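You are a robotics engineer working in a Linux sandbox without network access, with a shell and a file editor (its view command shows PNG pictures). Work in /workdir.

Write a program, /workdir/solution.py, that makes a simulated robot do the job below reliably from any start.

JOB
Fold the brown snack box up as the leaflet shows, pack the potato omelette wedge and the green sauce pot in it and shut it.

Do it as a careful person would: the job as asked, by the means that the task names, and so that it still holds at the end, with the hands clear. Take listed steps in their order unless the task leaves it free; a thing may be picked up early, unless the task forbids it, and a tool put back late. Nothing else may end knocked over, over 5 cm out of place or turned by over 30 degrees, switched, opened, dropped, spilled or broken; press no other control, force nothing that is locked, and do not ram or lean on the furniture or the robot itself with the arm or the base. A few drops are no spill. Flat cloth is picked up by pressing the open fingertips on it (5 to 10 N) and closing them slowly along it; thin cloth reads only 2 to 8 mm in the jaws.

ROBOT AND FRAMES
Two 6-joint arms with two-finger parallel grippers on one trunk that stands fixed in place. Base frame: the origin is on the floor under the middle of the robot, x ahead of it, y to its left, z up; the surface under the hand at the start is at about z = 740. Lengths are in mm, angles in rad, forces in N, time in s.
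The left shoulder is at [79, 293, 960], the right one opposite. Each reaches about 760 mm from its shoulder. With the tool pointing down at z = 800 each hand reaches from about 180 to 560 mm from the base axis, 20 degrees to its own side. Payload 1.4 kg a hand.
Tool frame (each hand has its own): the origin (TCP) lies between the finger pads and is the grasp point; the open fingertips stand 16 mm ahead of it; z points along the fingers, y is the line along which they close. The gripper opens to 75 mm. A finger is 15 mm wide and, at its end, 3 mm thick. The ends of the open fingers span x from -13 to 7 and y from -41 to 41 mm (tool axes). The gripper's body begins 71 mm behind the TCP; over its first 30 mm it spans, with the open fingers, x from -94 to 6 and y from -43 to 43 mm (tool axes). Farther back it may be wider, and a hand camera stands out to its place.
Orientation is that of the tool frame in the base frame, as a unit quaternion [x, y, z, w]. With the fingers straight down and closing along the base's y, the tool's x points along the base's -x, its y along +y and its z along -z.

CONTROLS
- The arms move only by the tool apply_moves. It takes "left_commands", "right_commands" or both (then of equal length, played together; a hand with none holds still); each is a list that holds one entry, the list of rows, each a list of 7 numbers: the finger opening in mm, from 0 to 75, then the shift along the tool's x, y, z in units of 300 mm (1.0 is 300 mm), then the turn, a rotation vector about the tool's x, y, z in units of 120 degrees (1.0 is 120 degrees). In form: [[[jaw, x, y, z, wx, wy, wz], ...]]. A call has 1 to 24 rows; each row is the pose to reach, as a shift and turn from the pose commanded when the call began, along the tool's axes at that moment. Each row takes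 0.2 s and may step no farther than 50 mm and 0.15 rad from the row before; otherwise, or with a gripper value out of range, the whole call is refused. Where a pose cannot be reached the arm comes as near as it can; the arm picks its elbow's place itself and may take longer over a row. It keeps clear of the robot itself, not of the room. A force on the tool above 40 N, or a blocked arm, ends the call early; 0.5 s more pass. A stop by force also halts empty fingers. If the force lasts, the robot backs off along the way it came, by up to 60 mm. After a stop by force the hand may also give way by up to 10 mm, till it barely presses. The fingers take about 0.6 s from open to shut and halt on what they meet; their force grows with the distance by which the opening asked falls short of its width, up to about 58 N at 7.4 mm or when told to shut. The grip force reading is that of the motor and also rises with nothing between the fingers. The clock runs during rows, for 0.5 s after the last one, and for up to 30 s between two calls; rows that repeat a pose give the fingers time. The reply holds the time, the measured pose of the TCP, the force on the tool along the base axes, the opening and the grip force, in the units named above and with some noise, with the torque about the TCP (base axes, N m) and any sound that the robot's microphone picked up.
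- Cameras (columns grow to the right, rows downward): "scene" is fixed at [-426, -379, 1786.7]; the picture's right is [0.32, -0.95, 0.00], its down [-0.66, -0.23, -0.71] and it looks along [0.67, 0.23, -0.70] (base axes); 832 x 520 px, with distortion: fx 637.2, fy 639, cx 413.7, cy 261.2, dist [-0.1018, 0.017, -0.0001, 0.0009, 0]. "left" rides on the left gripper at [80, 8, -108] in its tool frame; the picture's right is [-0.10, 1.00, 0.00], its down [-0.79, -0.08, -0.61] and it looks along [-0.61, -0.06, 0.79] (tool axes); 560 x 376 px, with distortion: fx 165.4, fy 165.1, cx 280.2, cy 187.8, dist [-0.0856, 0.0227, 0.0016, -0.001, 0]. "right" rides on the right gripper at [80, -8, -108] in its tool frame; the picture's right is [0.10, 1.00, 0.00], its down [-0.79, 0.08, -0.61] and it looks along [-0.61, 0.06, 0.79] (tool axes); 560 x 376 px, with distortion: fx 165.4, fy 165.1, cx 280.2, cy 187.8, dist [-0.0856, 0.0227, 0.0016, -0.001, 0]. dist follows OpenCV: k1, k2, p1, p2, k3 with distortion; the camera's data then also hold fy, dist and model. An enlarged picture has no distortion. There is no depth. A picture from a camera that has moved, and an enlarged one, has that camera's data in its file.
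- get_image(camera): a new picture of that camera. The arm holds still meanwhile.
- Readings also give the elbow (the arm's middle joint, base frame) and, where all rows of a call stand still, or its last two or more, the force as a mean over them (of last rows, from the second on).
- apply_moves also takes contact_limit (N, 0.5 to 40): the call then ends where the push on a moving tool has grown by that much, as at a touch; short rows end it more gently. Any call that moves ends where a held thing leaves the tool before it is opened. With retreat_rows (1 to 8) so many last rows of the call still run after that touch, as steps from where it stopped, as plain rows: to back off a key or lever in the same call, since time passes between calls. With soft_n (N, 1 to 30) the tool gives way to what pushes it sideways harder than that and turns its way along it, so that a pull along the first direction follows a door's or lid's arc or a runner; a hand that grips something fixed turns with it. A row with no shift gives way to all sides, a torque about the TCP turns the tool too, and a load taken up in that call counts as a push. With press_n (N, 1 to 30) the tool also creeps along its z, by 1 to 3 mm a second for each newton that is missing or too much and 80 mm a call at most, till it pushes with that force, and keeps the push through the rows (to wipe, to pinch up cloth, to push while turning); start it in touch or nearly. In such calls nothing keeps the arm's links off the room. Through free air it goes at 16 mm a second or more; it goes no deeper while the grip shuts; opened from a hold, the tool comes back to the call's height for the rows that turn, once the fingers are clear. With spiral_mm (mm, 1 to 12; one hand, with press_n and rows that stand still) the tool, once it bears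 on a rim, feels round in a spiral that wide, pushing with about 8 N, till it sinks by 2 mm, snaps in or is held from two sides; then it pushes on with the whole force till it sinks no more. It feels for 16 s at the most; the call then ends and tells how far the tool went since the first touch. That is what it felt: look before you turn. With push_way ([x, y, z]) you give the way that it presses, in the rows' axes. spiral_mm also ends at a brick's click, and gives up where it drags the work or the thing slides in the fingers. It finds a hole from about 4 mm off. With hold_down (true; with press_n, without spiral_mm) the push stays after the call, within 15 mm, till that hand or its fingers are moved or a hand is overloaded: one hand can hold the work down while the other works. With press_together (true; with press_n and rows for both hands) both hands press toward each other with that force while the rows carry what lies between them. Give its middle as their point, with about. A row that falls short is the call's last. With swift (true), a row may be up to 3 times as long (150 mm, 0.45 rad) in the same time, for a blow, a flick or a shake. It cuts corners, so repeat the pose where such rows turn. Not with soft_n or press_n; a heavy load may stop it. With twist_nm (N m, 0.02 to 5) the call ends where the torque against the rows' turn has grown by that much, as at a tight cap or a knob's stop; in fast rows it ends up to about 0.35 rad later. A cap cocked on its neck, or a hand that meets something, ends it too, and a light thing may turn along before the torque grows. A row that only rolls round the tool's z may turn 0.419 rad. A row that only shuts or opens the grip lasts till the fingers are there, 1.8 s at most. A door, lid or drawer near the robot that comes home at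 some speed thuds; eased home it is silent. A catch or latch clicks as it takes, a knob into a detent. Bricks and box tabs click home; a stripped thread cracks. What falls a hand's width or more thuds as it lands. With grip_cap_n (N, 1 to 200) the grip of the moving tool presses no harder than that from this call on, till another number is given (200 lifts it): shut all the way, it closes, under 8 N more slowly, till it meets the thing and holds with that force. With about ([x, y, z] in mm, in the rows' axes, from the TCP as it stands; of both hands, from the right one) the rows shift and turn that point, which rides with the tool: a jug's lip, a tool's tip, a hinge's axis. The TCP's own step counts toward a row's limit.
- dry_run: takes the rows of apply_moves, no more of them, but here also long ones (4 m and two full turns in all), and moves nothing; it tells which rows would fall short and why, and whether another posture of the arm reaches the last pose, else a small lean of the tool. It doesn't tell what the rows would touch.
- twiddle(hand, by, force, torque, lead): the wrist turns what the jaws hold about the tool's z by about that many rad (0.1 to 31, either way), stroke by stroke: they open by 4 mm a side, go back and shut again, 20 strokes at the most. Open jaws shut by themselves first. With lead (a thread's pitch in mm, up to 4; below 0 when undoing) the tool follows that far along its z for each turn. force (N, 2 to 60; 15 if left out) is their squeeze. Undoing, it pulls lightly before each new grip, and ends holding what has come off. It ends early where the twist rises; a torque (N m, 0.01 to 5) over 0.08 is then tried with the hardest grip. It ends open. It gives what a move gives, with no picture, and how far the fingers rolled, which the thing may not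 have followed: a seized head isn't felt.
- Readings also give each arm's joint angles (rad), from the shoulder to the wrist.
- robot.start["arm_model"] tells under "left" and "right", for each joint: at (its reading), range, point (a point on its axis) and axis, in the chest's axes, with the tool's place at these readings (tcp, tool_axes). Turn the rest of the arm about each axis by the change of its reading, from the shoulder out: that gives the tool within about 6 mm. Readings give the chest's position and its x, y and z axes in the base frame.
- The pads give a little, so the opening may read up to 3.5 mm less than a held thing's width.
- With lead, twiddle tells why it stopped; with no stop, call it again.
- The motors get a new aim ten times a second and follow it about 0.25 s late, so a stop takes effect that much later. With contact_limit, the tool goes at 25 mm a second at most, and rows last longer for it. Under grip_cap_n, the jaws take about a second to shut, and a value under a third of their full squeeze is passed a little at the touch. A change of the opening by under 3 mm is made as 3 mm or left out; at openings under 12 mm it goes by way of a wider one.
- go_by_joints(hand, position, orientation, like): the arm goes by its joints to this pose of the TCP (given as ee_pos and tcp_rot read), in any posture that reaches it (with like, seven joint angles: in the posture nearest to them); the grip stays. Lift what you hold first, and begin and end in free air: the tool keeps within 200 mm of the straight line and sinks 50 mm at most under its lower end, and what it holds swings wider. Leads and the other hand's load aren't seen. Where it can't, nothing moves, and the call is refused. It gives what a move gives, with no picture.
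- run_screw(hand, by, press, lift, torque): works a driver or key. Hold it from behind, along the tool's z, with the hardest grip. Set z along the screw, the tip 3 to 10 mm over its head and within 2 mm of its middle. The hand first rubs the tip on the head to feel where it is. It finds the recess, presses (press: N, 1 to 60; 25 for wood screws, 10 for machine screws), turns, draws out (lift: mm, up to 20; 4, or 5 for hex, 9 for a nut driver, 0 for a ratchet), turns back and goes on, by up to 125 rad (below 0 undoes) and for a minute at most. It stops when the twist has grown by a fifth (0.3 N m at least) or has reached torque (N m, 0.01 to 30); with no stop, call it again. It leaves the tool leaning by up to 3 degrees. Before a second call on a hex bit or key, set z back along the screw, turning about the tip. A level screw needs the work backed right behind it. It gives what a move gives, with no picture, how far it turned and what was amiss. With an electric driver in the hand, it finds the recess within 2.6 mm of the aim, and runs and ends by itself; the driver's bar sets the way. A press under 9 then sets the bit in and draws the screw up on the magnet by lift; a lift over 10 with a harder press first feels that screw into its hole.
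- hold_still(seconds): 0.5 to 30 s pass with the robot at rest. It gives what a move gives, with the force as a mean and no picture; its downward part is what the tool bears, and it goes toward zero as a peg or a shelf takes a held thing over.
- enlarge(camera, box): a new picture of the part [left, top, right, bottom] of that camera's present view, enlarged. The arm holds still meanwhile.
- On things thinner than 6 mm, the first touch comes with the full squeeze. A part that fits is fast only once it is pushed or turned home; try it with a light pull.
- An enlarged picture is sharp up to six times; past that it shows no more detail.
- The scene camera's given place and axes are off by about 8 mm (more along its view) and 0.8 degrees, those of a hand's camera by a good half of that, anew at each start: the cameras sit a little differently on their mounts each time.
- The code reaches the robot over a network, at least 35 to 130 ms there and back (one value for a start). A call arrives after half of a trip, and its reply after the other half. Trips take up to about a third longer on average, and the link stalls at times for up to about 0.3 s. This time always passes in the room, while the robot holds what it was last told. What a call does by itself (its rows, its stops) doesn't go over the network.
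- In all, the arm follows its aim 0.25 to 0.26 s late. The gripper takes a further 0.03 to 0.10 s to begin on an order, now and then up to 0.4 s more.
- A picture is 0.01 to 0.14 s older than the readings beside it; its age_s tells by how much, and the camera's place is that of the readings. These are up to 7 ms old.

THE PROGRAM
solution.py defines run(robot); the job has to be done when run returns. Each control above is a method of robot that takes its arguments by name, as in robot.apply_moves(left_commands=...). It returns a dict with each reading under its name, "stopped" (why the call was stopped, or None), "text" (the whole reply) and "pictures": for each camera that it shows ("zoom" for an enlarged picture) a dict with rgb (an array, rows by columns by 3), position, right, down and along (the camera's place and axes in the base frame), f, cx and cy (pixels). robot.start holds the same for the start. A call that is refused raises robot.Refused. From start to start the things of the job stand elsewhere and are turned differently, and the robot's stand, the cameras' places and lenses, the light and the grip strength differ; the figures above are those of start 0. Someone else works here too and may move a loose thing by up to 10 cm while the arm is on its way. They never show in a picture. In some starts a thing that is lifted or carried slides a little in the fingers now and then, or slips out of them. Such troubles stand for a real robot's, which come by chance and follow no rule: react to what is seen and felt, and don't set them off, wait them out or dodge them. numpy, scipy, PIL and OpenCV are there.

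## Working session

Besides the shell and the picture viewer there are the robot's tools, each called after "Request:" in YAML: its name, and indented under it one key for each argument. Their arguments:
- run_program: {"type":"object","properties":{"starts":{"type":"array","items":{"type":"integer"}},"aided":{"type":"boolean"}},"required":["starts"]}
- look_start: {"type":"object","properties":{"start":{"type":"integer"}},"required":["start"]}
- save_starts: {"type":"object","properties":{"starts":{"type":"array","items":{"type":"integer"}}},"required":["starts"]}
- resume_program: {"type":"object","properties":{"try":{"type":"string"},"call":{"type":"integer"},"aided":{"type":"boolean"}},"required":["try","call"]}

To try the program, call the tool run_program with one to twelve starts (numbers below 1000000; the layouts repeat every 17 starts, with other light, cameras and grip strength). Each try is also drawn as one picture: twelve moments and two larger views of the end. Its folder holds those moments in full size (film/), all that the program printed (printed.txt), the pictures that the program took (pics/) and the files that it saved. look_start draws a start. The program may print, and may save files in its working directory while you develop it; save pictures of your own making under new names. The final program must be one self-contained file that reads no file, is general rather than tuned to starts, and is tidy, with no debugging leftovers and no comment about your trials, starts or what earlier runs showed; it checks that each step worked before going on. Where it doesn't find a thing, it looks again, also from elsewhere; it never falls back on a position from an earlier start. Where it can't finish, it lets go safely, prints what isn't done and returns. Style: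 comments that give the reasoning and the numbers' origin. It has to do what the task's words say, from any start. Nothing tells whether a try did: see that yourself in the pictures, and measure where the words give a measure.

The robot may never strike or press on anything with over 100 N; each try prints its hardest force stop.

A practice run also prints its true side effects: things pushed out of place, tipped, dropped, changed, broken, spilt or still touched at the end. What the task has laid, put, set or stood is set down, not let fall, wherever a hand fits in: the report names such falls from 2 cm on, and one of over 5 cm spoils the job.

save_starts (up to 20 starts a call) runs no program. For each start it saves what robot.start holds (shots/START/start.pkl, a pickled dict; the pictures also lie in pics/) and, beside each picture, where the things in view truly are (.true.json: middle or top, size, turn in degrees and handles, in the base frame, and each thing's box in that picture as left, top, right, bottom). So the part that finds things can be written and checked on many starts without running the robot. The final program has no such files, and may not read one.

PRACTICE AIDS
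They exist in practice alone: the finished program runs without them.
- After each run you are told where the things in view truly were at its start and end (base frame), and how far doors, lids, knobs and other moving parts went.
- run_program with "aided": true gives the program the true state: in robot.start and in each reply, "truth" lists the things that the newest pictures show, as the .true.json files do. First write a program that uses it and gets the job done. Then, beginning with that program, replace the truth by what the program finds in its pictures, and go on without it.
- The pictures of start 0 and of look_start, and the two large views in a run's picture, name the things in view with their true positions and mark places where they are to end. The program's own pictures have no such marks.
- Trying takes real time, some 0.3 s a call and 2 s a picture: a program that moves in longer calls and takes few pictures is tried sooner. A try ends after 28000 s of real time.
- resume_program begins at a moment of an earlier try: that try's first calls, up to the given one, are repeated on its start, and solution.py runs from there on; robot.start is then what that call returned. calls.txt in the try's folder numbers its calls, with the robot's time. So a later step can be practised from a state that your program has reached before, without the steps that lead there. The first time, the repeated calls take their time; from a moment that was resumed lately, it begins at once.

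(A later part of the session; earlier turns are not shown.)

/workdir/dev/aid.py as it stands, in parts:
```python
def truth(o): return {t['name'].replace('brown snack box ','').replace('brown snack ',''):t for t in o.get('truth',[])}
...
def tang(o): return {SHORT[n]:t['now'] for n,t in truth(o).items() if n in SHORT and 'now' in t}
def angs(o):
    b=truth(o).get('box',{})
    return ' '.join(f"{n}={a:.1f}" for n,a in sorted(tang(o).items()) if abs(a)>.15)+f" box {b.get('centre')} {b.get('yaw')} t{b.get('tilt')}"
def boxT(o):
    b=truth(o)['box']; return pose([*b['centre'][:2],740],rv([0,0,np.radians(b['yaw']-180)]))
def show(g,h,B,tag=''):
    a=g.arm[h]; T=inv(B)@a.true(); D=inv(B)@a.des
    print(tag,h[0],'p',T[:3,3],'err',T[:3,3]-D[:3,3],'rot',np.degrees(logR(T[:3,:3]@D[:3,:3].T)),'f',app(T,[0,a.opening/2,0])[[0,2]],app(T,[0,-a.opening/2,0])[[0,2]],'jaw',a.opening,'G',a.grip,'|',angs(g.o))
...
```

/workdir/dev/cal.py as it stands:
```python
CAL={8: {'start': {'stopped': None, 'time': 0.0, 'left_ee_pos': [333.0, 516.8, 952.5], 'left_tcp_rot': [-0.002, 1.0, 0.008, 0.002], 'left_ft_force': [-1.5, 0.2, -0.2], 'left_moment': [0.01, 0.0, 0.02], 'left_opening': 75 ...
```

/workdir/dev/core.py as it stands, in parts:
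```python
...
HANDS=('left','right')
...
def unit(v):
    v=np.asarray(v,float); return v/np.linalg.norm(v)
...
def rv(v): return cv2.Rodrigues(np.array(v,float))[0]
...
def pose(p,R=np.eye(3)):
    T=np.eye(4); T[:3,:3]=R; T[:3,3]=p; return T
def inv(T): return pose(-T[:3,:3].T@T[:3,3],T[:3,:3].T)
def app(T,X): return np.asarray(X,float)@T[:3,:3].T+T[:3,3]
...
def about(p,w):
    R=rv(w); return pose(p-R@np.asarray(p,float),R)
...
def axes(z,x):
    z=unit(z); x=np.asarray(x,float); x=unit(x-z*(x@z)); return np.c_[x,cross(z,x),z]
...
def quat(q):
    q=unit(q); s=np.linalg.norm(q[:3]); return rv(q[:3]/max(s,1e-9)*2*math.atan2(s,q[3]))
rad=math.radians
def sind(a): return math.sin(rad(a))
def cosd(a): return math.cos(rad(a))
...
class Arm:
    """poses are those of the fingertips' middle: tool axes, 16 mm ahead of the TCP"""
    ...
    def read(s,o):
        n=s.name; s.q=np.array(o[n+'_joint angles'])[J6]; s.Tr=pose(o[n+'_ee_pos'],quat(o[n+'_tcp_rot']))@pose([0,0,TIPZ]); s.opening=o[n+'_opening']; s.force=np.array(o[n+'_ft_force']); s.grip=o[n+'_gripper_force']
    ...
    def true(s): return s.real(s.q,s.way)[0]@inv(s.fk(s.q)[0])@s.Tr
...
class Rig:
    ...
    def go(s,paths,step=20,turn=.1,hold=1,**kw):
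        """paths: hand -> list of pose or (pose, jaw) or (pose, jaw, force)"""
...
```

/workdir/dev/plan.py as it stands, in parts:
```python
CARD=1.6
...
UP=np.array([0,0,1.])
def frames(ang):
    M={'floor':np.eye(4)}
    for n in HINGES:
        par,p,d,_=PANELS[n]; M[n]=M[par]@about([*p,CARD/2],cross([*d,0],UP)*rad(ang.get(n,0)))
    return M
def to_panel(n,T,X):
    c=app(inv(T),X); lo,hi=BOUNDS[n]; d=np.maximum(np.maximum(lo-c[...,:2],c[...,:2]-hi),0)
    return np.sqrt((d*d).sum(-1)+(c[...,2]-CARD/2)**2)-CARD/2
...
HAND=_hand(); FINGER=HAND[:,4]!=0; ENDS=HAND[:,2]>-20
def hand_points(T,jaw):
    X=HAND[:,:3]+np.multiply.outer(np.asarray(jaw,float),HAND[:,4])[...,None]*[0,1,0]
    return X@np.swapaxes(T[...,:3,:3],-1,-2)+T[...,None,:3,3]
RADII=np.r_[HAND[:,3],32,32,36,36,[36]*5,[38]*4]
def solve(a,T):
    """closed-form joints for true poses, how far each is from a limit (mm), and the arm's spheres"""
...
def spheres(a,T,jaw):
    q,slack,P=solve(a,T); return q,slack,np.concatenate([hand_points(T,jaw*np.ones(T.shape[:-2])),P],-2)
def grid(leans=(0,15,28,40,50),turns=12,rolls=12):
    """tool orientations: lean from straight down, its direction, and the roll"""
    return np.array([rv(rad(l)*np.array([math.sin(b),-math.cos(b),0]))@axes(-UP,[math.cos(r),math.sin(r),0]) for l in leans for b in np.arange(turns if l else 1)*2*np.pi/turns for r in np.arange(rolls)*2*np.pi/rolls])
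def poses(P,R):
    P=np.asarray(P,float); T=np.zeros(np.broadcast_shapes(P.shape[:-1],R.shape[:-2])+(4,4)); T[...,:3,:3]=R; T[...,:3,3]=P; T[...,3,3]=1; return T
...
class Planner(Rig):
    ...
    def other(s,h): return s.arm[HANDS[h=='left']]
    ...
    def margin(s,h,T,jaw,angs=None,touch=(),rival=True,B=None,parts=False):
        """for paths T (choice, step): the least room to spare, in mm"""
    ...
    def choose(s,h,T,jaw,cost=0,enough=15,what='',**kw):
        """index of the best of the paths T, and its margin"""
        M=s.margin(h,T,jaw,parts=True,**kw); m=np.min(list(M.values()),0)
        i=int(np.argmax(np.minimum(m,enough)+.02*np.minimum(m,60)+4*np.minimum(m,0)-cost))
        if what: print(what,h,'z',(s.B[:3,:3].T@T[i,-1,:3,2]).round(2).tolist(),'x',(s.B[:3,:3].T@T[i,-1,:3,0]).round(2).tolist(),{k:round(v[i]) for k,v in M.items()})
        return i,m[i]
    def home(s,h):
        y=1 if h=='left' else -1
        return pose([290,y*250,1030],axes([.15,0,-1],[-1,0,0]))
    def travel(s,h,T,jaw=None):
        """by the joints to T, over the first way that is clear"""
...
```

```bash
cd /workdir/dev; cat > steps.py <<'E'
GRID=grid()
def level(leans=(0,15,28,40),rolls=24):
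    """orientations with both fingertips at one height"""
    return np.array([axes(-UP,[math.cos(r),math.sin(r),0])@rv([0,rad(l),0]) for l in sorted({*leans,*(-l for l in leans)}) for r in np.arange(rolls)*2*np.pi/rolls])
LEVEL=level()
def lean(R): return np.degrees(np.arccos(np.clip(-R[...,2,2],-1,1)))
def shift(T,d):
    T=T.copy(); T[...,:3,3]+=d; return T
def low(R,jaw=0):
    """how far the lowest corner of the fingertips lies under their middle"""
    return 5.5*abs(R[...,2,0])+(jaw/2+1.5)*abs(R[...,2,1])
def to_touch(T,jaw,name,F,d,far=45,near=25):
    """slide the hands T along -d till a finger meets the panel"""
    t=np.arange(far,-near,-1.); X=hand_points(T,jaw*np.ones(T.shape[:-2]))[...,FINGER,:]; A,Z=X[...,:-8,:],X[...,8:,:]
    X=np.concatenate([X,dense(T,jaw)],-2); r=np.r_[HAND[FINGER,3],np.full(X.shape[-2]-FINGER.sum(),.3)]
    hit=(to_panel(name,F,X[...,None,:,:]+t[:,None,None]*d)-r).min(-1)<0
    return shift(T,np.where(hit.any(-1),t[hit.argmax(-1)],0)[...,None]*d)
def dense(T,jaw):
    z=np.arange(1,60,2.); t=np.interp(z,[0,30,72],[2,7,23]); x0=-np.interp(z,[0,45,62],[5,45,65]); one=np.ones_like(z)
    X=np.concatenate([np.c_[x,s*(jaw/2+w),-z] for s in(1,-1) for x,w in((6*one,t),(x0,t*.6))])
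    return X@np.swapaxes(T[...,:3,:3],-1,-2)+T[...,None,:3,3]
class Folder(Planner):
    def way(s,v): return s.B[:3,:3]@np.asarray(v,float)
    def clear(s,h):
        s.travel(h,s.home(h))
    def holds(s,spots,jaw=60):
        P=np.array([[x,y,CARD] for x,y in spots]); R=np.tile(LEVEL,(len(P),1,1)); P=np.repeat(P,len(LEVEL),0); P[:,2]+=low(R)
        T=s.B@poses(P,R); return np.stack([shift(T,UP*70),T],1)
    def press(s,h,T,force=14,jaw=60):
        s.travel(h,shift(T,UP*70),jaw); s.go({h:[shift(T,UP*6)]},hold=0); s.go({h:[T,(T,jaw,-UP*force)]},step=4)
    def release(s,h,up=70):
        a=s.arm[h]; s.go({h:[a.des,shift(a.des,UP*8),shift(a.des,UP*up)]},hold=0)
    def drag(s,h,goal):
        T=s.holds([(0,0),(0,-40),(0,40)],75); T=np.concatenate([T,(goal@inv(s.B)@T)[:,1:]],1)
        i,m=s.choose(h,T,75,cost=lean(T[:,0])*.1,what='drag')
        s.press(h,T[i,1],7,75); d=T[i,2,:3,3]-T[i,1,:3,3]
        s.go({h:[(T[i,1],75,unit(d)*2-UP*7),(T[i,2],75,unit(d)*2-UP*7),(T[i,2],75,-UP*3)]},step=12,turn=.05); s.release(h)
    def pinch_paths(s,sx,top,B):
        out=[]
        for y in(0,-30,25):
            for flip in(1,-1):
                for l in(0,12,-12):
                    R=rv([0,sx*rad(3),0])@axes(-UP,[0,flip,0])@rv([0,rad(l),0]); T=pose([sx*(142.6+2.5-37.5),y,.8+low(R)],R)
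                    out.append([shift(T,UP*60),T]+[about([sx*73,y,0],[0,-sx*rad(k),0])@T for k in(top/2,top+3)])
        return B@np.array(out)
    def pinch(s,h,sx):
        n='wall+' if sx>0 else 'wall-'; a=s.arm[h]
        for top in(36,30,25,20):
            T=s.pinch_paths(sx,top,s.B); i,m=s.choose(h,T,75,cost=abs(T[:,1,2,0])*30+np.repeat([0,1,1],6),touch=(n,),what='pinch')
            if m>0: break
        T=T[i]; F=-UP*15
        s.press(h,T[1],15,75); a.jaw=58; s.go({h:[(T[1],58,F)]},hold=4,grip_cap_n=9); show(s,h,s.B,'pinch')
        p=app(s.B,[sx*(142.6-a.opening),(inv(s.B)@T[1])[1,3],0])
        s.go({h:[(about(p,s.way([0,-sx*rad(k),0]))@T[1],58,-UP*12) for k in(4,9,*np.arange(top+3,10,-5)[::-1])]},hold=3); show(s,h,s.B,'lifted')
        s.go({h:[(a.des,75,-UP*3),(shift(a.des,UP*8),75),shift(a.des,UP*60)]},grip_cap_n=200,hold=0)
    def wall_pose(s,n,sx,y,R,k,bite,exact=True):
        u=np.array([sx*cosd(k),0,sind(k)]); E=np.array([sx*81,y,.8])+61.6*u; P=E-bite*(UP if k<80 else u)
        P=P+0*R[...,0]; P[...,2]=np.maximum(P[...,2],2+low(R)); T=poses(P,R); d=np.array([sx,0,0.]) if k<115 else np.array([sx*sind(k),0,-cosd(k)])
        return s.B@(to_touch(T,0,n,frames({n:k})[n],d) if exact else shift(T,4*d)),s.way(d)
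    def pair(s,h,T,jaw,cost,angs,touch,H,hjaw,hcost,htouch=(),what=''):
        """a stroke for the hand h and a hold for the other that leave each other the most room"""
        o=s.other(h); best=None; m=s.margin(h,T,jaw,angs=angs,touch=touch,rival=None); score=np.minimum(m,15)+4*np.minimum(m,0)-cost
        mh=np.min([s.margin(o.name,H,hjaw,angs=[k]*H.shape[1],touch=htouch,rival=None) for k in(angs[0],angs[len(angs)//2],angs[-1])],0); sh=np.minimum(mh,15)+4*np.minimum(mh,0)-hcost
        I=np.argsort(-score)[:25]; J=np.argsort(-sh)[:80]; big=np.flatnonzero((RADII>5)|(np.arange(len(RADII))<6)); r=RADII[big]
        Y=spheres(o,H[J,-1],hjaw)[2][:,big]
        for i in I:
            X=spheres(s.arm[h],T[i],jaw)[2][:,big].reshape(-1,3)
            c=(np.sqrt(np.maximum((Y*Y).sum(-1)[...,None]+(X*X).sum(-1)-2*Y@X.T,0))-r[:,None]-np.resize(r,len(X))).min((1,2))-12
            v=score[i]+sh[J]+.5*np.minimum(c,25)+4*np.minimum(c,0); j=v.argmax()
            if best is None or v[j]>best[0]: best=v[j],i,J[j],(m[i],mh[J[j]],c[j])
        _,i,j,m=best; f=lambda T:f"z{(s.B[:3,:3].T@T[:3,2]).round(1).tolist()} x{(s.B[:3,:3].T@T[:3,0]).round(1).tolist()} p{app(inv(s.B),T[:3,3]).round()}"
        print(what,h,f(T[i,-1]),'hold',f(H[j,-1]),np.round(m))
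        return i,j,min(m)
    def fold_wall(s,h,sx,peak=165,wait=3):
        n='wall+' if sx>0 else 'wall-'; o=s.other(h).name; k0=s.ang[n]; y=-15
        R=GRID; X=dense(poses(np.zeros(3),R),0); adv=lambda lo,hi:np.where((X[...,2]>lo-low(R)[:,None])&(X[...,2]<hi-low(R)[:,None]),-sx*X[...,0],-99).max(1)
        over=adv(0,16)-adv(0,4); R=R[over<2.6]; over=over[over<2.6]
        K=[k0,k0,50,90,125,peak]; T=np.stack([s.wall_pose(n,sx,y,R,k,10,False)[0] for k in K],1); T[:,0]=shift(T[:,0],UP*60+s.way([sx*15,0,0]))
        H=s.holds([(x,y) for x in(0,-25,25) for y in(150,172,-100,-150,-200)])
        i,j,m=s.pair(h,T,0,lean(R)*.05+over*2,[{n:k} for k in K],(n,),H,60,lean(H[:,0])*.1,what='wall')
        s.press(o,H[j,1],16); R=R[i]; K=[k0,*np.arange(peak,k0+3,-7)[::-1]]
        W=[s.wall_pose(n,sx,y,R,k,np.interp(k,[15,55,90],[8,10,15])) for k in K]
        s.travel(h,shift(W[0][0],UP*60+W[0][1]*12),0); s.go({h:[shift(W[0][0],W[0][1]*12+UP*6),shift(W[0][0],W[0][1]*12),W[0][0]]},step=8,hold=0)
        for a,b in((0,3),(3,8),(8,14),(14,99)):
            if W[a:b]: s.go({h:[(T,0,-2.5*d) for T,d in W[a:b]]},hold=0); show(s,h,s.B,f'{K[a:b][-1]:.0f}')
        s.r.hold_still(seconds=wait)
        back=[T for (T,d),k in zip(W,K) if k>65][::-2]
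        s.go({h:back+[shift(back[-1],s.way([sx*8,0,0])+UP*70)]},hold=0); s.release(o); print(angs(s.o))
E
cat >> aid.py <<'E'
def setup(robot):
    k=min(CAL,key=lambda s:np.linalg.norm(np.array(CAL[s]['start']['right_ee_pos'])-robot.start['right_ee_pos'])) if 'START' not in globals() else START
    g=Folder(robot,CAL[k]['start']); g.setup()
    for h,a in g.arm.items(): a.cal=np.array(CAL[k][h]); a.des=a.true()
    if 'START' in globals(): g.o=robot.get_image(camera='scene')
    see(g); return g
def see(g):
    T=truth(g.o); g.B=boxT(g.o); g.ang.update(tang(g.o))
    if 'box' in T:
        P=[(t['pivot'],n) for n,t in T.items() if n in('left side wall','right side wall','front wall','back wall')]
        Q={'left side wall':(81,0),'right side wall':(-81,0),'front wall':(0,62),'back wall':(0,-62)}
        if len(P)>2: g.B[:2,3]=np.mean([np.array(p[:2])-g.B[:2,:2]@Q[n] for p,n in P]+[g.B[:2,3]],0)
    for n,k,r in(('green sauce pot','pot',28),('potato omelette wedge','wedge',40)):
        if n in T: g.things[k]=(np.array(T[n]['centre']),r)
    if 'leaflet' in T:
        t=T['leaflet']; L=pose([*t['centre'][:2],740],rv([0,0,rad(t['yaw'])]))
        if app(inv(L),g.B[:3,3])[1]>0: L=L@pose([0,0,0],rv([0,0,np.pi]))
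        g.leaflet=L@pose([0,-96.5,0])
E
cat > mk.sh <<'E'
#!/bin/bash
cat core.py plan.py steps.py aid.py cal.py "$@" > ../solution.py
E
cat > e11.py <<'E'
def run(robot):
    g=setup(robot); g.clear('left')
    g.drag('right',pose([335,-175,740],rv([0,0,rad(-46)]))); see(g); print(angs(g.o))
    for sx in(1,-1):
        g.pinch('right',sx); see(g); print(angs(g.o))
    for sx in(1,-1):
        g.fold_wall('right',sx); see(g)
E
./mk.sh e11.py
cat > sim.py <<'E'
# kinematic stand-in for the robot: checks that the code runs
import sys,json,time
exec(open('../solution.py').read())
class Fake:
    def __init__(s,k):
        s.start=pickle.load(open(f'../shots/{k}/start.pkl','rb')); T={}
        for c in('scene','left','right'):
            for t in json.load(open(f'../shots/{k}/pics/000_{c}.true.json'))['things']: T[t['name']]=t
        s.start['truth']=list(T.values()); s.o=dict(s.start); s.a={h:Arm(h,s.start) for h in HANDS}; s.n=0
    def apply_moves(s,**kw):
        s.n+=1; s.o=dict(s.o,stopped=None)
        for h in HANDS:
            if h+'_commands' in kw:
                r=kw[h+'_commands'][0][-1]; a=s.a[h]; T=pose(s.o[h+'_ee_pos'],quat(s.o[h+'_tcp_rot']))@pose(np.array(r[1:4])*300,rv(np.array(r[4:])*rad(120)))
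                from scipy.spatial.transform import Rotation
                s.o[h+'_ee_pos']=T[:3,3].tolist(); s.o[h+'_tcp_rot']=Rotation.from_matrix(T[:3,:3]).as_quat().tolist(); s.o[h+'_opening']=r[0]
                s.o[h+'_joint angles']=np.insert(solve(a,T@pose([0,0,16]))[0],2,0).tolist()
        return s.o
    def hold_still(s,**k): return s.o
    def get_image(s,**k): return s.o
t=time.time(); r=Fake(int(sys.argv[1])); run(r); print('calls',r.n,'cpu',round(time.time()-t))
E
python sim.py 4
```

```text
drag right z [0.0, 0.0, -1.0] x [-0.88, 0.47, 0.0] {'reach': 63, 'table': 24, 'room': 91, 'pot': 99, 'wedge': 99, 'rival': 99}
 box [399.0, -251.0, 741.0] 132.0 t0
pinch right z [0.59, -0.0, -0.81] x [-0.0, -1.0, 0.0] {'reach': 74, 'table': 17, 'room': 21, 'pot': 99, 'wedge': 99, 'rival': 99}
pinch r p [ 88.4 -12.5 -41.1] err [-19.2 -12.5 -42. ] rot [-1.2  4.5 -0.1] f [ 59.7 -37.4] [117.2 -44.9] jaw 58.0 G 0.0 |  box [399.0, -251.0, 741.0] 132.0 t0
lifted r p [ 66.1 -19.4 -22. ] err [-35.8 -19.4 -37.2] rot [-2.1  9.7  0.4] f [ 40.1 -34.8] [92.1 -9.2] jaw 58.0 G 0.0 |  box [399.0, -251.0, 741.0] 132.0 t0
 box [399.0, -251.0, 741.0] 132.0 t0
pinch right z [-0.59, 0.0, -0.81] x [-0.0, -1.0, 0.0] {'reach': 107, 'table': 17, 'room': 99, 'pot': 99, 'wedge': 99, 'rival': 99}
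pinch r p [-117.7  -14.7  -22.3] err [-10.1 -14.7 -23.2] rot [-2.1  2.2 -0.3] f [-146.7  -22.8] [-88.7 -21.9] jaw 58.0 G 0.0 |  box [399.0, -251.0, 741.0] 132.0 t0
lifted r p [-79.6   6.8 -17.8] err [ 22.3   6.8 -33. ] rot [ 2.9 -5.8  2.7] f [-104.6   -3.3] [-54.6 -32.4] jaw 58.0 G 0.0 |  box [399.0, -251.0, 741.0] 132.0 t0
 box [399.0, -251.0, 741.0] 132.0 t0
wall right z[0.0, 0.0, -1.0] x[-0.0, -1.0, 0.0] p[ 32. -15.  18.] hold z[0.6, 0.2, -0.8] x[-0.7, -0.2, -0.6] p[-25. 172.   5.] [21. 20. 30.]
TIGHT travel left {'table': 90, 'room': 99, 'pot': 97, 'wedge': 71, 'rival': -1}
11 r p [127.4 -22.1   5.1] err [-17.   -7.1   0.5] rot [-1.2  3.7 -0.2] f [127.4   5.1] [127.4   5.1] jaw 0.0 G 0.0 |  box [399.0, -251.0, 741.0] 132.0 t0
46 r p [107.  -20.   35.9] err [-20.8  -5.    0.4] rot [-1.3  3.8 -0.2] f [107.   35.9] [107.   35.9] jaw 0.0 G 0.0 |  box [399.0, -251.0, 741.0] 132.0 t0
88 r p [ 70.4 -17.7  47.4] err [-18.3  -2.7  -0.2] rot [-0.5  3.3 -0.2] f [70.4 47.4] [70.4 47.4] jaw 0.0 G 0.0 |  box [399.0, -251.0, 741.0] 132.0 t0
165 r p [ 24.9 -19.9   2.7] err [-11.1  -4.9 -10.2] rot [-0.9  2.1 -0.1] f [24.9  2.7] [24.9  2.7] jaw 0.0 G 0.0 |  box [399.0, -251.0, 741.0] 132.0 t0
 box [399.0, -251.0, 741.0] 132.0 t0
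wall right z[0.0, 0.0, -1.0] x[1.0, 0.0, 0.0] p[-32. -15.  18.] hold z[0.6, -0.0, -0.8] x[-0.8, 0.0, -0.6] p[  0. 172.   5.] [24. 12. 81.]
11 r p [-137.2  -14.4    9.4] err [10.3  0.6  4.8] rot [ 0.2 -2.7 -0.2] f [-137.2    9.4] [-137.2    9.4] jaw 0.0 G 0.0 |  box [399.0, -251.0, 741.0] 132.0 t0
46 r p [-117.2  -10.2   42.8] err [12.6  4.8  7.3] rot [ 0.9 -2.8 -0.5] f [-117.2   42.8] [-117.2   42.8] jaw 0.0 G 0.0 |  box [399.0, -251.0, 741.0] 132.0 t0
88 r p [-76.4 -11.9  50.4] err [13.2  3.1  2.8] rot [ 0.1 -2.8 -0.5] f [-76.4  50.4] [-76.4  50.4] jaw 0.0 G 0.0 |  box [399.0, -251.0, 741.0] 132.0 t0
165 r p [-36.8 -23.6   6.5] err [-0.5 -8.6 -7.3] rot [-1.4  0.4 -0.2] f [-36.8   6.5] [-36.8   6.5] jaw 0.0 G 0.0 |  box [399.0, -251.0, 741.0] 132.0 t0
 box [399.0, -251.0, 741.0] 132.0 t0
calls 40 cpu 2
```

```bash
cd /workdir; ls; ls dev; wc -l dev/*.py
```

```text
dev
pics
runs
shots
solution.py
start0
view_all.py
aid.py
base.py
cal.py
calfit.pkl
core.py
e1.py
e10.py
e11.py
e2.py
e3.py
e4.py
e5.py
e6.py
e7.py
e8.py
e9.py
id1.py
lay.py
mk.sh
mont.py
plan.py
rect.py
sim.py
steps.py
t1.py
t10.py
t11.py
t2.py
t3.py
t4.py
t5.py
t6.py
t7.py
t8.py
t9.py
topv.py
vis.py
   34 dev/aid.py
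  117 dev/base.py
    1 dev/cal.py
  118 dev/core.py
   20 dev/e1.py
   16 dev/e10.py
    7 dev/e11.py
   34 dev/e2.py
   37 dev/e3.py
   26 dev/e4.py
   35 dev/e5.py
   44 dev/e6.py
   23 dev/e7.py
   27 dev/e8.py
   19 dev/e9.py
   22 dev/id1.py
   18 dev/lay.py
   10 dev/mont.py
  123 dev/plan.py
   15 dev/rect.py
   21 dev/sim.py
   88 dev/steps.py
    9 dev/t1.py
   12 dev/t10.py
   11 dev/t11.py
   21 dev/t2.py
   31 dev/t3.py
    8 dev/t4.py
   35 dev/t5.py
   47 dev/t6.py
   51 dev/t7.py
   63 dev/t8.py
   11 dev/t9.py
   23 dev/topv.py
  131 dev/vis.py
 1308 total
```

```bash
cd /workdir/dev; cat core.py plan.py
```

```text
import math, pickle
import cv2
import numpy as np
np.set_printoptions(precision=1, suppress=True, linewidth=200)
HANDS=('left','right')
TABLE=740.
def unit(v):
    v=np.asarray(v,float); return v/np.linalg.norm(v)
def cross(a,b): return np.array([a[1]*b[2]-a[2]*b[1],a[2]*b[0]-a[0]*b[2],a[0]*b[1]-a[1]*b[0]],float)
def rv(v): return cv2.Rodrigues(np.array(v,float))[0]
def logR(R):
    w=np.array([R[2,1]-R[1,2],R[0,2]-R[2,0],R[1,0]-R[0,1]])/2; s=np.linalg.norm(w); c=(np.trace(R)-1)/2
    if s<1e-4 and c<0: return cv2.Rodrigues(R)[0][:,0]
    return w*(math.atan2(s,c)/s if s>1e-9 else 1)
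def pose(p,R=np.eye(3)):
    T=np.eye(4); T[:3,:3]=R; T[:3,3]=p; return T
def inv(T): return pose(-T[:3,:3].T@T[:3,3],T[:3,:3].T)
def app(T,X): return np.asarray(X,float)@T[:3,:3].T+T[:3,3]
def small(d): return pose(d[:3],rv(d[3:]))
def about(p,w):
    R=rv(w); return pose(p-R@np.asarray(p,float),R)
def square(R):
    U,_,V=np.linalg.svd(np.array(R,float)); return U@V
def axes(z,x):
    z=unit(z); x=np.asarray(x,float); x=unit(x-z*(x@z)); return np.c_[x,cross(z,x),z]
def between(A,B,t): return pose(A[:3,3]+(B[:3,3]-A[:3,3])*t,A[:3,:3]@rv(logR(A[:3,:3].T@B[:3,:3])*t))
def gap(A,B): return np.linalg.norm(A[:3,3]-B[:3,3]),np.linalg.norm(logR(A[:3,:3].T@B[:3,:3]))
def quat(q):
    q=unit(q); s=np.linalg.norm(q[:3]); return rv(q[:3]/max(s,1e-9)*2*math.atan2(s,q[3]))
rad=math.radians
def sind(a): return math.sin(rad(a))
def cosd(a): return math.cos(rad(a))
J6=[0,1,3,4,5,6]
KQ=np.array([80,80,80,10,10,10.]); DQ=np.array([5,11,11,7,4,5.])/1000
FLEX=np.array([0,.52,.42,6,1.1,0])/1000; PLAY=np.array([2.6,.74,.15,.43,1,1])/1000; SAG=np.array([0,2.2,0,2.8,3.8,0])/1000
TIPZ=16.
class Arm:
    """poses are those of the fingertips' middle: tool axes, 16 mm ahead of the TCP"""
    def __init__(s,name,start):
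        s.name=name; m=start['arm_model'][name]; up=np.array([0,0,960.])
        s.q0=np.array(m['at'])[J6]; s.P0=np.array(m['point'])[J6]+up; s.A0=np.array([unit(m['axis'][i]) for i in J6])
        s.lo,s.hi=np.array(m['range'])[J6].T; s.T0=pose(m['tcp']+up,square(m['tool_axes']).T)@pose([0,0,TIPZ])
        s.cal=np.zeros(18); s.way=np.zeros(6); s.read(start)
        p=start['pictures'][name]; s.mount=inv(s.Tr)@pose(p['position'],square([p['right'],p['down'],p['along']]).T)
        s.cmd=s.Tr; s.qd=s.q.copy(); s.des=s.true(); s.jaw=s.opening; s.F=np.zeros(3); s.trim=np.zeros(6)
    def read(s,o):
        n=s.name; s.q=np.array(o[n+'_joint angles'])[J6]; s.Tr=pose(o[n+'_ee_pos'],quat(o[n+'_tcp_rot']))@pose([0,0,TIPZ]); s.opening=o[n+'_opening']; s.force=np.array(o[n+'_ft_force']); s.grip=o[n+'_gripper_force']
    def fk(s,q):
        R=np.eye(3); t=np.zeros(3); P=np.empty((6,3)); A=np.empty((6,3))
        for i in range(6):
            p=s.P0[i]; P[i]=R@p+t; A[i]=R@s.A0[i]; R=R@rv(s.A0[i]*(q[i]-s.q0[i])); t=P[i]-R@p
        return pose(t,R)@s.T0,P,A
    def weight(s,T,P,A):
        at=np.array([(P[1]+P[2])/2,(P[2]+P[3])/2,(P[3]+P[4])/2,P[5],app(T,[-35,0,-106])]); kg=np.array([1.47,.98,.47,.35,.6]); g=np.zeros(6)
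        for i in range(1,6):
            r=kg[i-1:]@(at[i-1:]-P[i]); g[i]=.00981*(r[0]*A[i,1]-r[1]*A[i,0])
        return g
    def stand(s): return pose(s.cal[12:15])@about(s.P0[0],s.cal[15:18]+[0,-.015,0])
    def real(s,q,way):
        g=s.weight(*s.fk(q)); T,P,A=s.fk(q+s.cal[:6]+FLEX*g+SAG*np.tanh(g/.15)-PLAY*way)
        T[:3,3]-=1.7*unit(P[2]-P[1])+1.6*unit(P[3]-P[2])
        B=s.stand()
        return B@T,app(B,P),A@B[:3,:3].T
    def true(s): return s.real(s.q,s.way)[0]@inv(s.fk(s.q)[0])@s.Tr
    def ik(s,T,q,n=20):
        for _ in range(n):
            F,P,A=s.real(q,s.way); e=np.r_[T[:3,3]-F[:3,3],200*logR(T[:3,:3]@F[:3,:3].T)]
            if np.linalg.norm(e)<.03: break
            J=np.c_[np.cross(A,F[:3,3]-P),200*A].T; d=np.linalg.solve(J.T@J+25*np.eye(6),J.T@e)
            q=np.clip(q+d*min(1,.5/(abs(d).max()+1e-9)),s.lo,s.hi)
        return q,np.linalg.norm(e)
    def lever(s,q):
        T,P,A=s.fk(q); return np.cross(A,T[:3,3]-P)/1000
class Rig:
    def __init__(s,robot,start=None):
        s.r=robot; s.o=robot.start; s.arm={h:Arm(h,start or robot.start) for h in HANDS}
        if start:
            for a in s.arm.values(): a.read(s.o); a.cmd=a.Tr; a.qd=a.q.copy(); a.jaw=a.opening
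    def go(s,paths,step=20,turn=.1,hold=1,**kw):
        """paths: hand -> list of pose or (pose, jaw) or (pose, jaw, force)"""
        paths={h:[w if isinstance(w,tuple) else (w,) for w in p] for h,p in paths.items()}
        rows={h:[] for h in paths}
        for ws in zip(*paths.values()):
            k=1
            for h,w in zip(paths,ws):
                d,t=gap(s.arm[h].des,w[0]); k=max(k,math.ceil(d/step-.01),math.ceil(t/turn-.01))
            for h,w in zip(paths,ws):
                a=s.arm[h]; jaw=a.jaw if len(w)<2 or w[1] is None else w[1]; F=np.array(w[2] if len(w)>2 else (0,0,0),float)
                for j in range(1,k+1):
                    q,e=a.ik(between(a.des,w[0],j/k),a.qd)
                    if e>4: raise RuntimeError(f'UNREACH {h} {w[0][:3,3]} {round(e)} {q.round(2).tolist()}')
                    a.way=np.clip(a.way+(q-a.qd)/.002,-1,1); a.qd=q
                    rows[h].append((a.fk(q+a.trim+a.way*DQ+a.lever(q)@(a.F+(F-a.F)*j/k)/KQ)[0],a.jaw+(jaw-a.jaw)*j/k))
                a.des,a.jaw,a.F=w[0],jaw,F
        return s.play(rows,hold,**kw)
    def play(s,rows,hold=0,**kw):
        out={h:[] for h in rows}; last={h:s.arm[h].cmd for h in rows}; back=pose([0,0,-TIPZ])
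        for ws in zip(*rows.values()):
            k=1
            for h,(T,jaw) in zip(rows,ws):
                d,t=gap(last[h]@back,T@back); k=max(k,math.ceil(d/46),math.ceil(t/.14))
            for h,(T,jaw) in zip(rows,ws):
                out[h]+=[(between(last[h],T,(j+1)/k),jaw) for j in range(k)]; last[h]=T
        for h in out: out[h]+=[out[h][-1]]*hold
        n=len(out[h]); size=math.ceil(n/math.ceil(n/24))
        for i in range(0,n,size):
            args={}
            for h in out:
                a=s.arm[h]; D=[(inv(a.cmd@back)@T@back,jaw) for T,jaw in out[h][i:i+size]]
                args[h+'_commands']=[[[float(np.clip(jaw,0,75)),*map(float,d[:3,3]/300),*map(float,logR(d[:3,:3])/rad(120))] for d,jaw in D]]
                a.cmd=out[h][i:i+size][-1][0]
            s.o=s.r.apply_moves(**args,**kw)
            for a in s.arm.values(): a.read(s.o)
            if s.o['stopped']:
                print('STOP',s.o['stopped'])
                for h in out: a=s.arm[h]; a.cmd=a.Tr; a.qd=a.q.copy(); a.des=a.true(); a.F=np.zeros(3)
                return False
        return True
CARD=1.6
def _sym(*half): return [(x,y) for x,y in half]+[(-x,y) for x,y in half[::-1]]
def _side(s):
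    wall=[(s*81,-59.6),(s*142.6,-59.6),(s*142.6,59.6),(s*81,59.6)]
    ear=[(s*82.5,59.6),(s*141.2,59.6),(s*141.2,99.5),(s*131.5,118.8),(s*82.5,118.8)]
    return wall[::s],ear[::s]
PANELS={
 'floor':(None,None,None,_sym((81,-62),(81,62))),
 'wall+':('floor',(81,0),(1,0),_side(1)[0]), 'wall-':('floor',(-81,0),(-1,0),_side(-1)[0]),
 'ear+':('wall+',(0,59.6),(0,1),_side(1)[1]), 'ear-':('wall-',(0,59.6),(0,1),_side(-1)[1]),
 'front':('floor',(0,62),(0,1),_sym((82,62),(82,124))),
 'top':('front',(0,124),(0,1),_sym((78.7,124),(78.7,129))),
 'inner':('top',(0,129),(0,1),_sym((78.5,129),(75.5,188.2))),
 'back':('floor',(0,-62),(0,-1),_sym((80.6,-124),(80.6,-62))),
 'lid':('back',(0,-124),(0,-1),_sym((77.2,-241),(77.2,-124))),
 'flap':('lid',(0,-241),(0,-1),_sym((61.4,-294.6),(73.1,-241))),
}
NAMES=list(PANELS); HINGES=NAMES[1:]
BOUNDS={n:(np.min(p[3],0),np.max(p[3],0)) for n,p in PANELS.items()}
UP=np.array([0,0,1.])
def frames(ang):
    M={'floor':np.eye(4)}
    for n in HINGES:
        par,p,d,_=PANELS[n]; M[n]=M[par]@about([*p,CARD/2],cross([*d,0],UP)*rad(ang.get(n,0)))
    return M
def to_panel(n,T,X):
    c=app(inv(T),X); lo,hi=BOUNDS[n]; d=np.maximum(np.maximum(lo-c[...,:2],c[...,:2]-hi),0)
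    return np.sqrt((d*d).sum(-1)+(c[...,2]-CARD/2)**2)-CARD/2
def _hand():
    P=[]
    for z,t,x0,n in((-2,2.4,-6,3),(-8,3.2,-11,3),(-15,4.2,-18,3),(-23,5.6,-25,4),(-32,7.5,-33,4),(-43,11.5,-43,4),(-56,17,-58,4),(-74,23,-92,5)):
        P+=[(x,s*t/2,z,t/2,s/2) for s in(1,-1) for x in np.linspace(x0+t/2,6-t/2,n)]
    P+=[(x,y,-97,14,0) for x in(-82,-44,-6) for y in(-32,0,32)]+[(-44,0,z,31,0) for z in(-125,-155,-190)]
    P+=[(x,0,-138,7,0) for x in(5,25,45,65)]+[(90,0,-136,26,0)]
    return np.array(P)
HAND=_hand(); FINGER=HAND[:,4]!=0; ENDS=HAND[:,2]>-20
def hand_points(T,jaw):
    X=HAND[:,:3]+np.multiply.outer(np.asarray(jaw,float),HAND[:,4])[...,None]*[0,1,0]
    return X@np.swapaxes(T[...,:3,:3],-1,-2)+T[...,None,:3,3]
RADII=np.r_[HAND[:,3],32,32,36,36,[36]*5,[38]*4]
def solve(a,T):
    """closed-form joints for true poses, how far each is from a limit (mm), and the arm's spheres"""
    s=1 if a.name=='right' else -1; T=inv(a.stand())@T; x,z=T[...,:3,0],T[...,:3,2]
    W=T[...,:3,3]-44*x-182.3*z; d=W-[*a.P0[0][:2],960]; az=np.arctan2(d[...,1],d[...,0])
    out=np.stack([np.cos(az),np.sin(az),0*az],-1); side=np.stack([-np.sin(az),np.cos(az),0*az],-1); dot=lambda u,v:(u*v).sum(-1)
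    e=-np.arcsin(np.clip(dot(z,side),-1,1)); f=np.arctan2(dot(z,out),z[...,2])%(2*np.pi); sf,cf=np.sin(f),np.cos(f)
    ex=cf[...,None]*out-sf[...,None]*UP; roll=np.arctan2(dot(x,np.cross(z,ex)),dot(x,ex))
    r=dot(d,out)-20-74*sf; h=d[...,2]-74*cf; L=np.hypot(r,h); u,v=262.3,250.6
    bend=np.arccos(np.clip((L*L-u*u-v*v)/(2*u*v),-1,1)); q2=np.arctan2(r,h)-np.arctan2(v*np.sin(bend),u+v*np.cos(bend)); q3=bend+.24
    q=np.stack([s*az,q2,q3,f-q2-q3,np.pi/2+s*e,s*roll],-1)-a.cal[:6]
    slack=np.minimum(u+v-6-L,(np.minimum(q-a.lo,a.hi-q).min(-1)-.05)*200)
    at=lambda r,h:np.array([*a.P0[0][:2],960])+out*(20+r)[...,None]+UP*h[...,None]
    S,E,K=at(0*r,0*r),at(u*np.sin(q2),u*np.cos(q2)),at(r,h)
    P=[W+55*ex,W+80*ex,K,K+30*ex]+[E+(K-E)*t for t in(0,.2,.4,.6,.8)]+[S+(E-S)*t for t in(.2,.4,.6,.8)]
    return q,slack,app(a.stand(),np.stack(P,-2))
def spheres(a,T,jaw):
    q,slack,P=solve(a,T); return q,slack,np.concatenate([hand_points(T,jaw*np.ones(T.shape[:-2])),P],-2)
def grid(leans=(0,15,28,40,50),turns=12,rolls=12):
    """tool orientations: lean from straight down, its direction, and the roll"""
    return np.array([rv(rad(l)*np.array([math.sin(b),-math.cos(b),0]))@axes(-UP,[math.cos(r),math.sin(r),0]) for l in leans for b in np.arange(turns if l else 1)*2*np.pi/turns for r in np.arange(rolls)*2*np.pi/rolls])
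def poses(P,R):
    P=np.asarray(P,float); T=np.zeros(np.broadcast_shapes(P.shape[:-1],R.shape[:-2])+(4,4)); T[...,:3,:3]=R; T[...,:3,3]=P; T[...,3,3]=1; return T
class Stuck(Exception): pass
class Planner(Rig):
    def setup(s):
        s.B=np.eye(4); s.ang={}; s.things={}; s.leaflet=None; s.edge=None
    def other(s,h): return s.arm[HANDS[h=='left']]
    def room(s,X,r,B=None):
        """clearance of spheres from the robot's stand and the leaflet"""
        d=abs(X-[5,0,880])-[105,440,25]; c=np.linalg.norm(np.maximum(d,0),axis=-1)+np.minimum(d.max(-1),0)
        c=np.minimum(c,np.hypot(X[...,0],X[...,1])-60)
        if s.leaflet is not None:
            x,y,z=np.moveaxis(app(inv(s.leaflet),X),-1,0)
            d=np.maximum(np.maximum(.452*z-.892*y,.976*(y-193)+.217*z),z-265); w=abs(x)-210
            c=np.minimum(c,np.hypot(np.maximum(d,0),np.maximum(w,0))+np.minimum(np.maximum(d,w),0))
        return c-r
    def margin(s,h,T,jaw,angs=None,touch=(),rival=True,B=None,parts=False):
        """for paths T (choice, step): the least room to spare, in mm"""
        a=s.arm[h]; B=s.B if B is None else B; q,slack,X=spheres(a,T,jaw); n=len(HAND); r=RADII
        jump=abs(np.diff(q,axis=1)).max((1,2),initial=0)
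        M={'reach':np.where(jump>2.5,-99,slack.min(1)),'table':(X[...,2]-r-TABLE)[...,np.r_[~ENDS,[True]*(len(r)-n)]].min((1,2))+2}
        ok=np.flatnonzero(np.minimum(M['reach'],M['table'])>-30); X=X[ok]
        def put(k,v): M[k]=np.minimum(M.get(k,99),np.full(len(T),99.)); M[k][ok]=np.minimum(M[k][ok],v)
        if len(ok):
            put('room',s.room(X[:,:,:-4],r[:-4]).min((1,2))-8)
            for k,(p,size) in s.things.items():
                if k not in touch:
                    d=X-p; put(k,(np.hypot(np.maximum(np.hypot(d[...,0],d[...,1])-size,0),np.maximum(d[...,2]-13,0))-r).min((1,2))-4)
            for i in range(T.shape[1]):
                ang=s.ang if angs is None else {**s.ang,**angs[i]}; F=frames(ang)
                for k in HINGES:
                    if F[k][2,2]>.97 and abs(F[k][2,3])<30: continue
                    use=np.r_[~FINGER,[True]*(len(r)-n)] if k in touch else slice(None)
                    put('box',(to_panel(k,B@F[k],X[:,i][:,use])-r[use]).min(1)-1)
            if rival is not None:
                b=s.other(h); Y=spheres(b,b.des,b.jaw)[2] if rival is True else rival; big=np.flatnonzero((r>5)|(np.arange(len(r))<6))
                Y=Y.reshape(-1,len(r),3)[:,big].reshape(-1,3); ry=np.resize(r[big],len(Y)); Z=X[:,:,big]
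                d2=(Z*Z).sum(-1)[...,None]+(Y*Y).sum(-1)-2*Z@Y.T
                put('rival',(np.sqrt(np.maximum(d2,0))-ry-r[big,None]).min((1,2,3))-12)
        return M if parts else np.min(list(M.values()),0)
    def choose(s,h,T,jaw,cost=0,enough=15,what='',**kw):
        """index of the best of the paths T, and its margin"""
        M=s.margin(h,T,jaw,parts=True,**kw); m=np.min(list(M.values()),0)
        i=int(np.argmax(np.minimum(m,enough)+.02*np.minimum(m,60)+4*np.minimum(m,0)-cost))
        if what: print(what,h,'z',(s.B[:3,:3].T@T[i,-1,:3,2]).round(2).tolist(),'x',(s.B[:3,:3].T@T[i,-1,:3,0]).round(2).tolist(),{k:round(v[i]) for k,v in M.items()})
        return i,m[i]
    def home(s,h):
        y=1 if h=='left' else -1
        return pose([290,y*250,1030],axes([.15,0,-1],[-1,0,0]))
    def travel(s,h,T,jaw=None):
        """by the joints to T, over the first way that is clear"""
        a=s.arm[h]; jaw=a.jaw if jaw is None else jaw; lift=lambda T,z:pose([0,0,max(z-T[2,3],0)])@T; best=None
        back=lambda T,z:pose([*(a.P0[0]-T[:3,3])[:2]*.18,0])@lift(T,z); H=s.home(h)
        for via in ([],[lift(a.des,860),lift(T,860)],[lift(a.des,930),lift(T,930)],[back(a.des,900),back(T,900)],[back(a.des,980),back(T,980)],[H],[lift(a.des,900),H,lift(T,900)],[back(a.des,950),H,back(T,950)]):
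            K=np.array([a.des,*via,T]); q,slack,_=solve(a,K); q=np.clip(q,a.lo+.03,a.hi-.03); q[:,2]=np.maximum(q[:,2],.5); W=[]
            for q0,q1 in zip(q,q[1:]):
                k=math.ceil(abs((q1-q0)*[1.6,1.6,1.2,1,1,1]).max()/.12+1e-6); W+=[a.real(q0+(q1-q0)*j/k,a.way)[0] for j in range(1,k+1)]
            W=np.array(W[:-1]+[T])
            M=s.margin(h,W[None],max(jaw,a.jaw),parts=True); M.pop('reach'); m=min(min(v[0] for v in M.values()),W[:,2,3].min()-min(a.des[2,3],T[2,3])+25)
            if best is None or m>best[0]+3: best=m,W,M
            if m>12: break
        if best[0]<0: print('TIGHT travel',h,{k:round(v[0]) for k,v in best[2].items()})
        return s.go({h:[(W,jaw) for W in best[1]]},step=60,turn=.2,hold=0)
```

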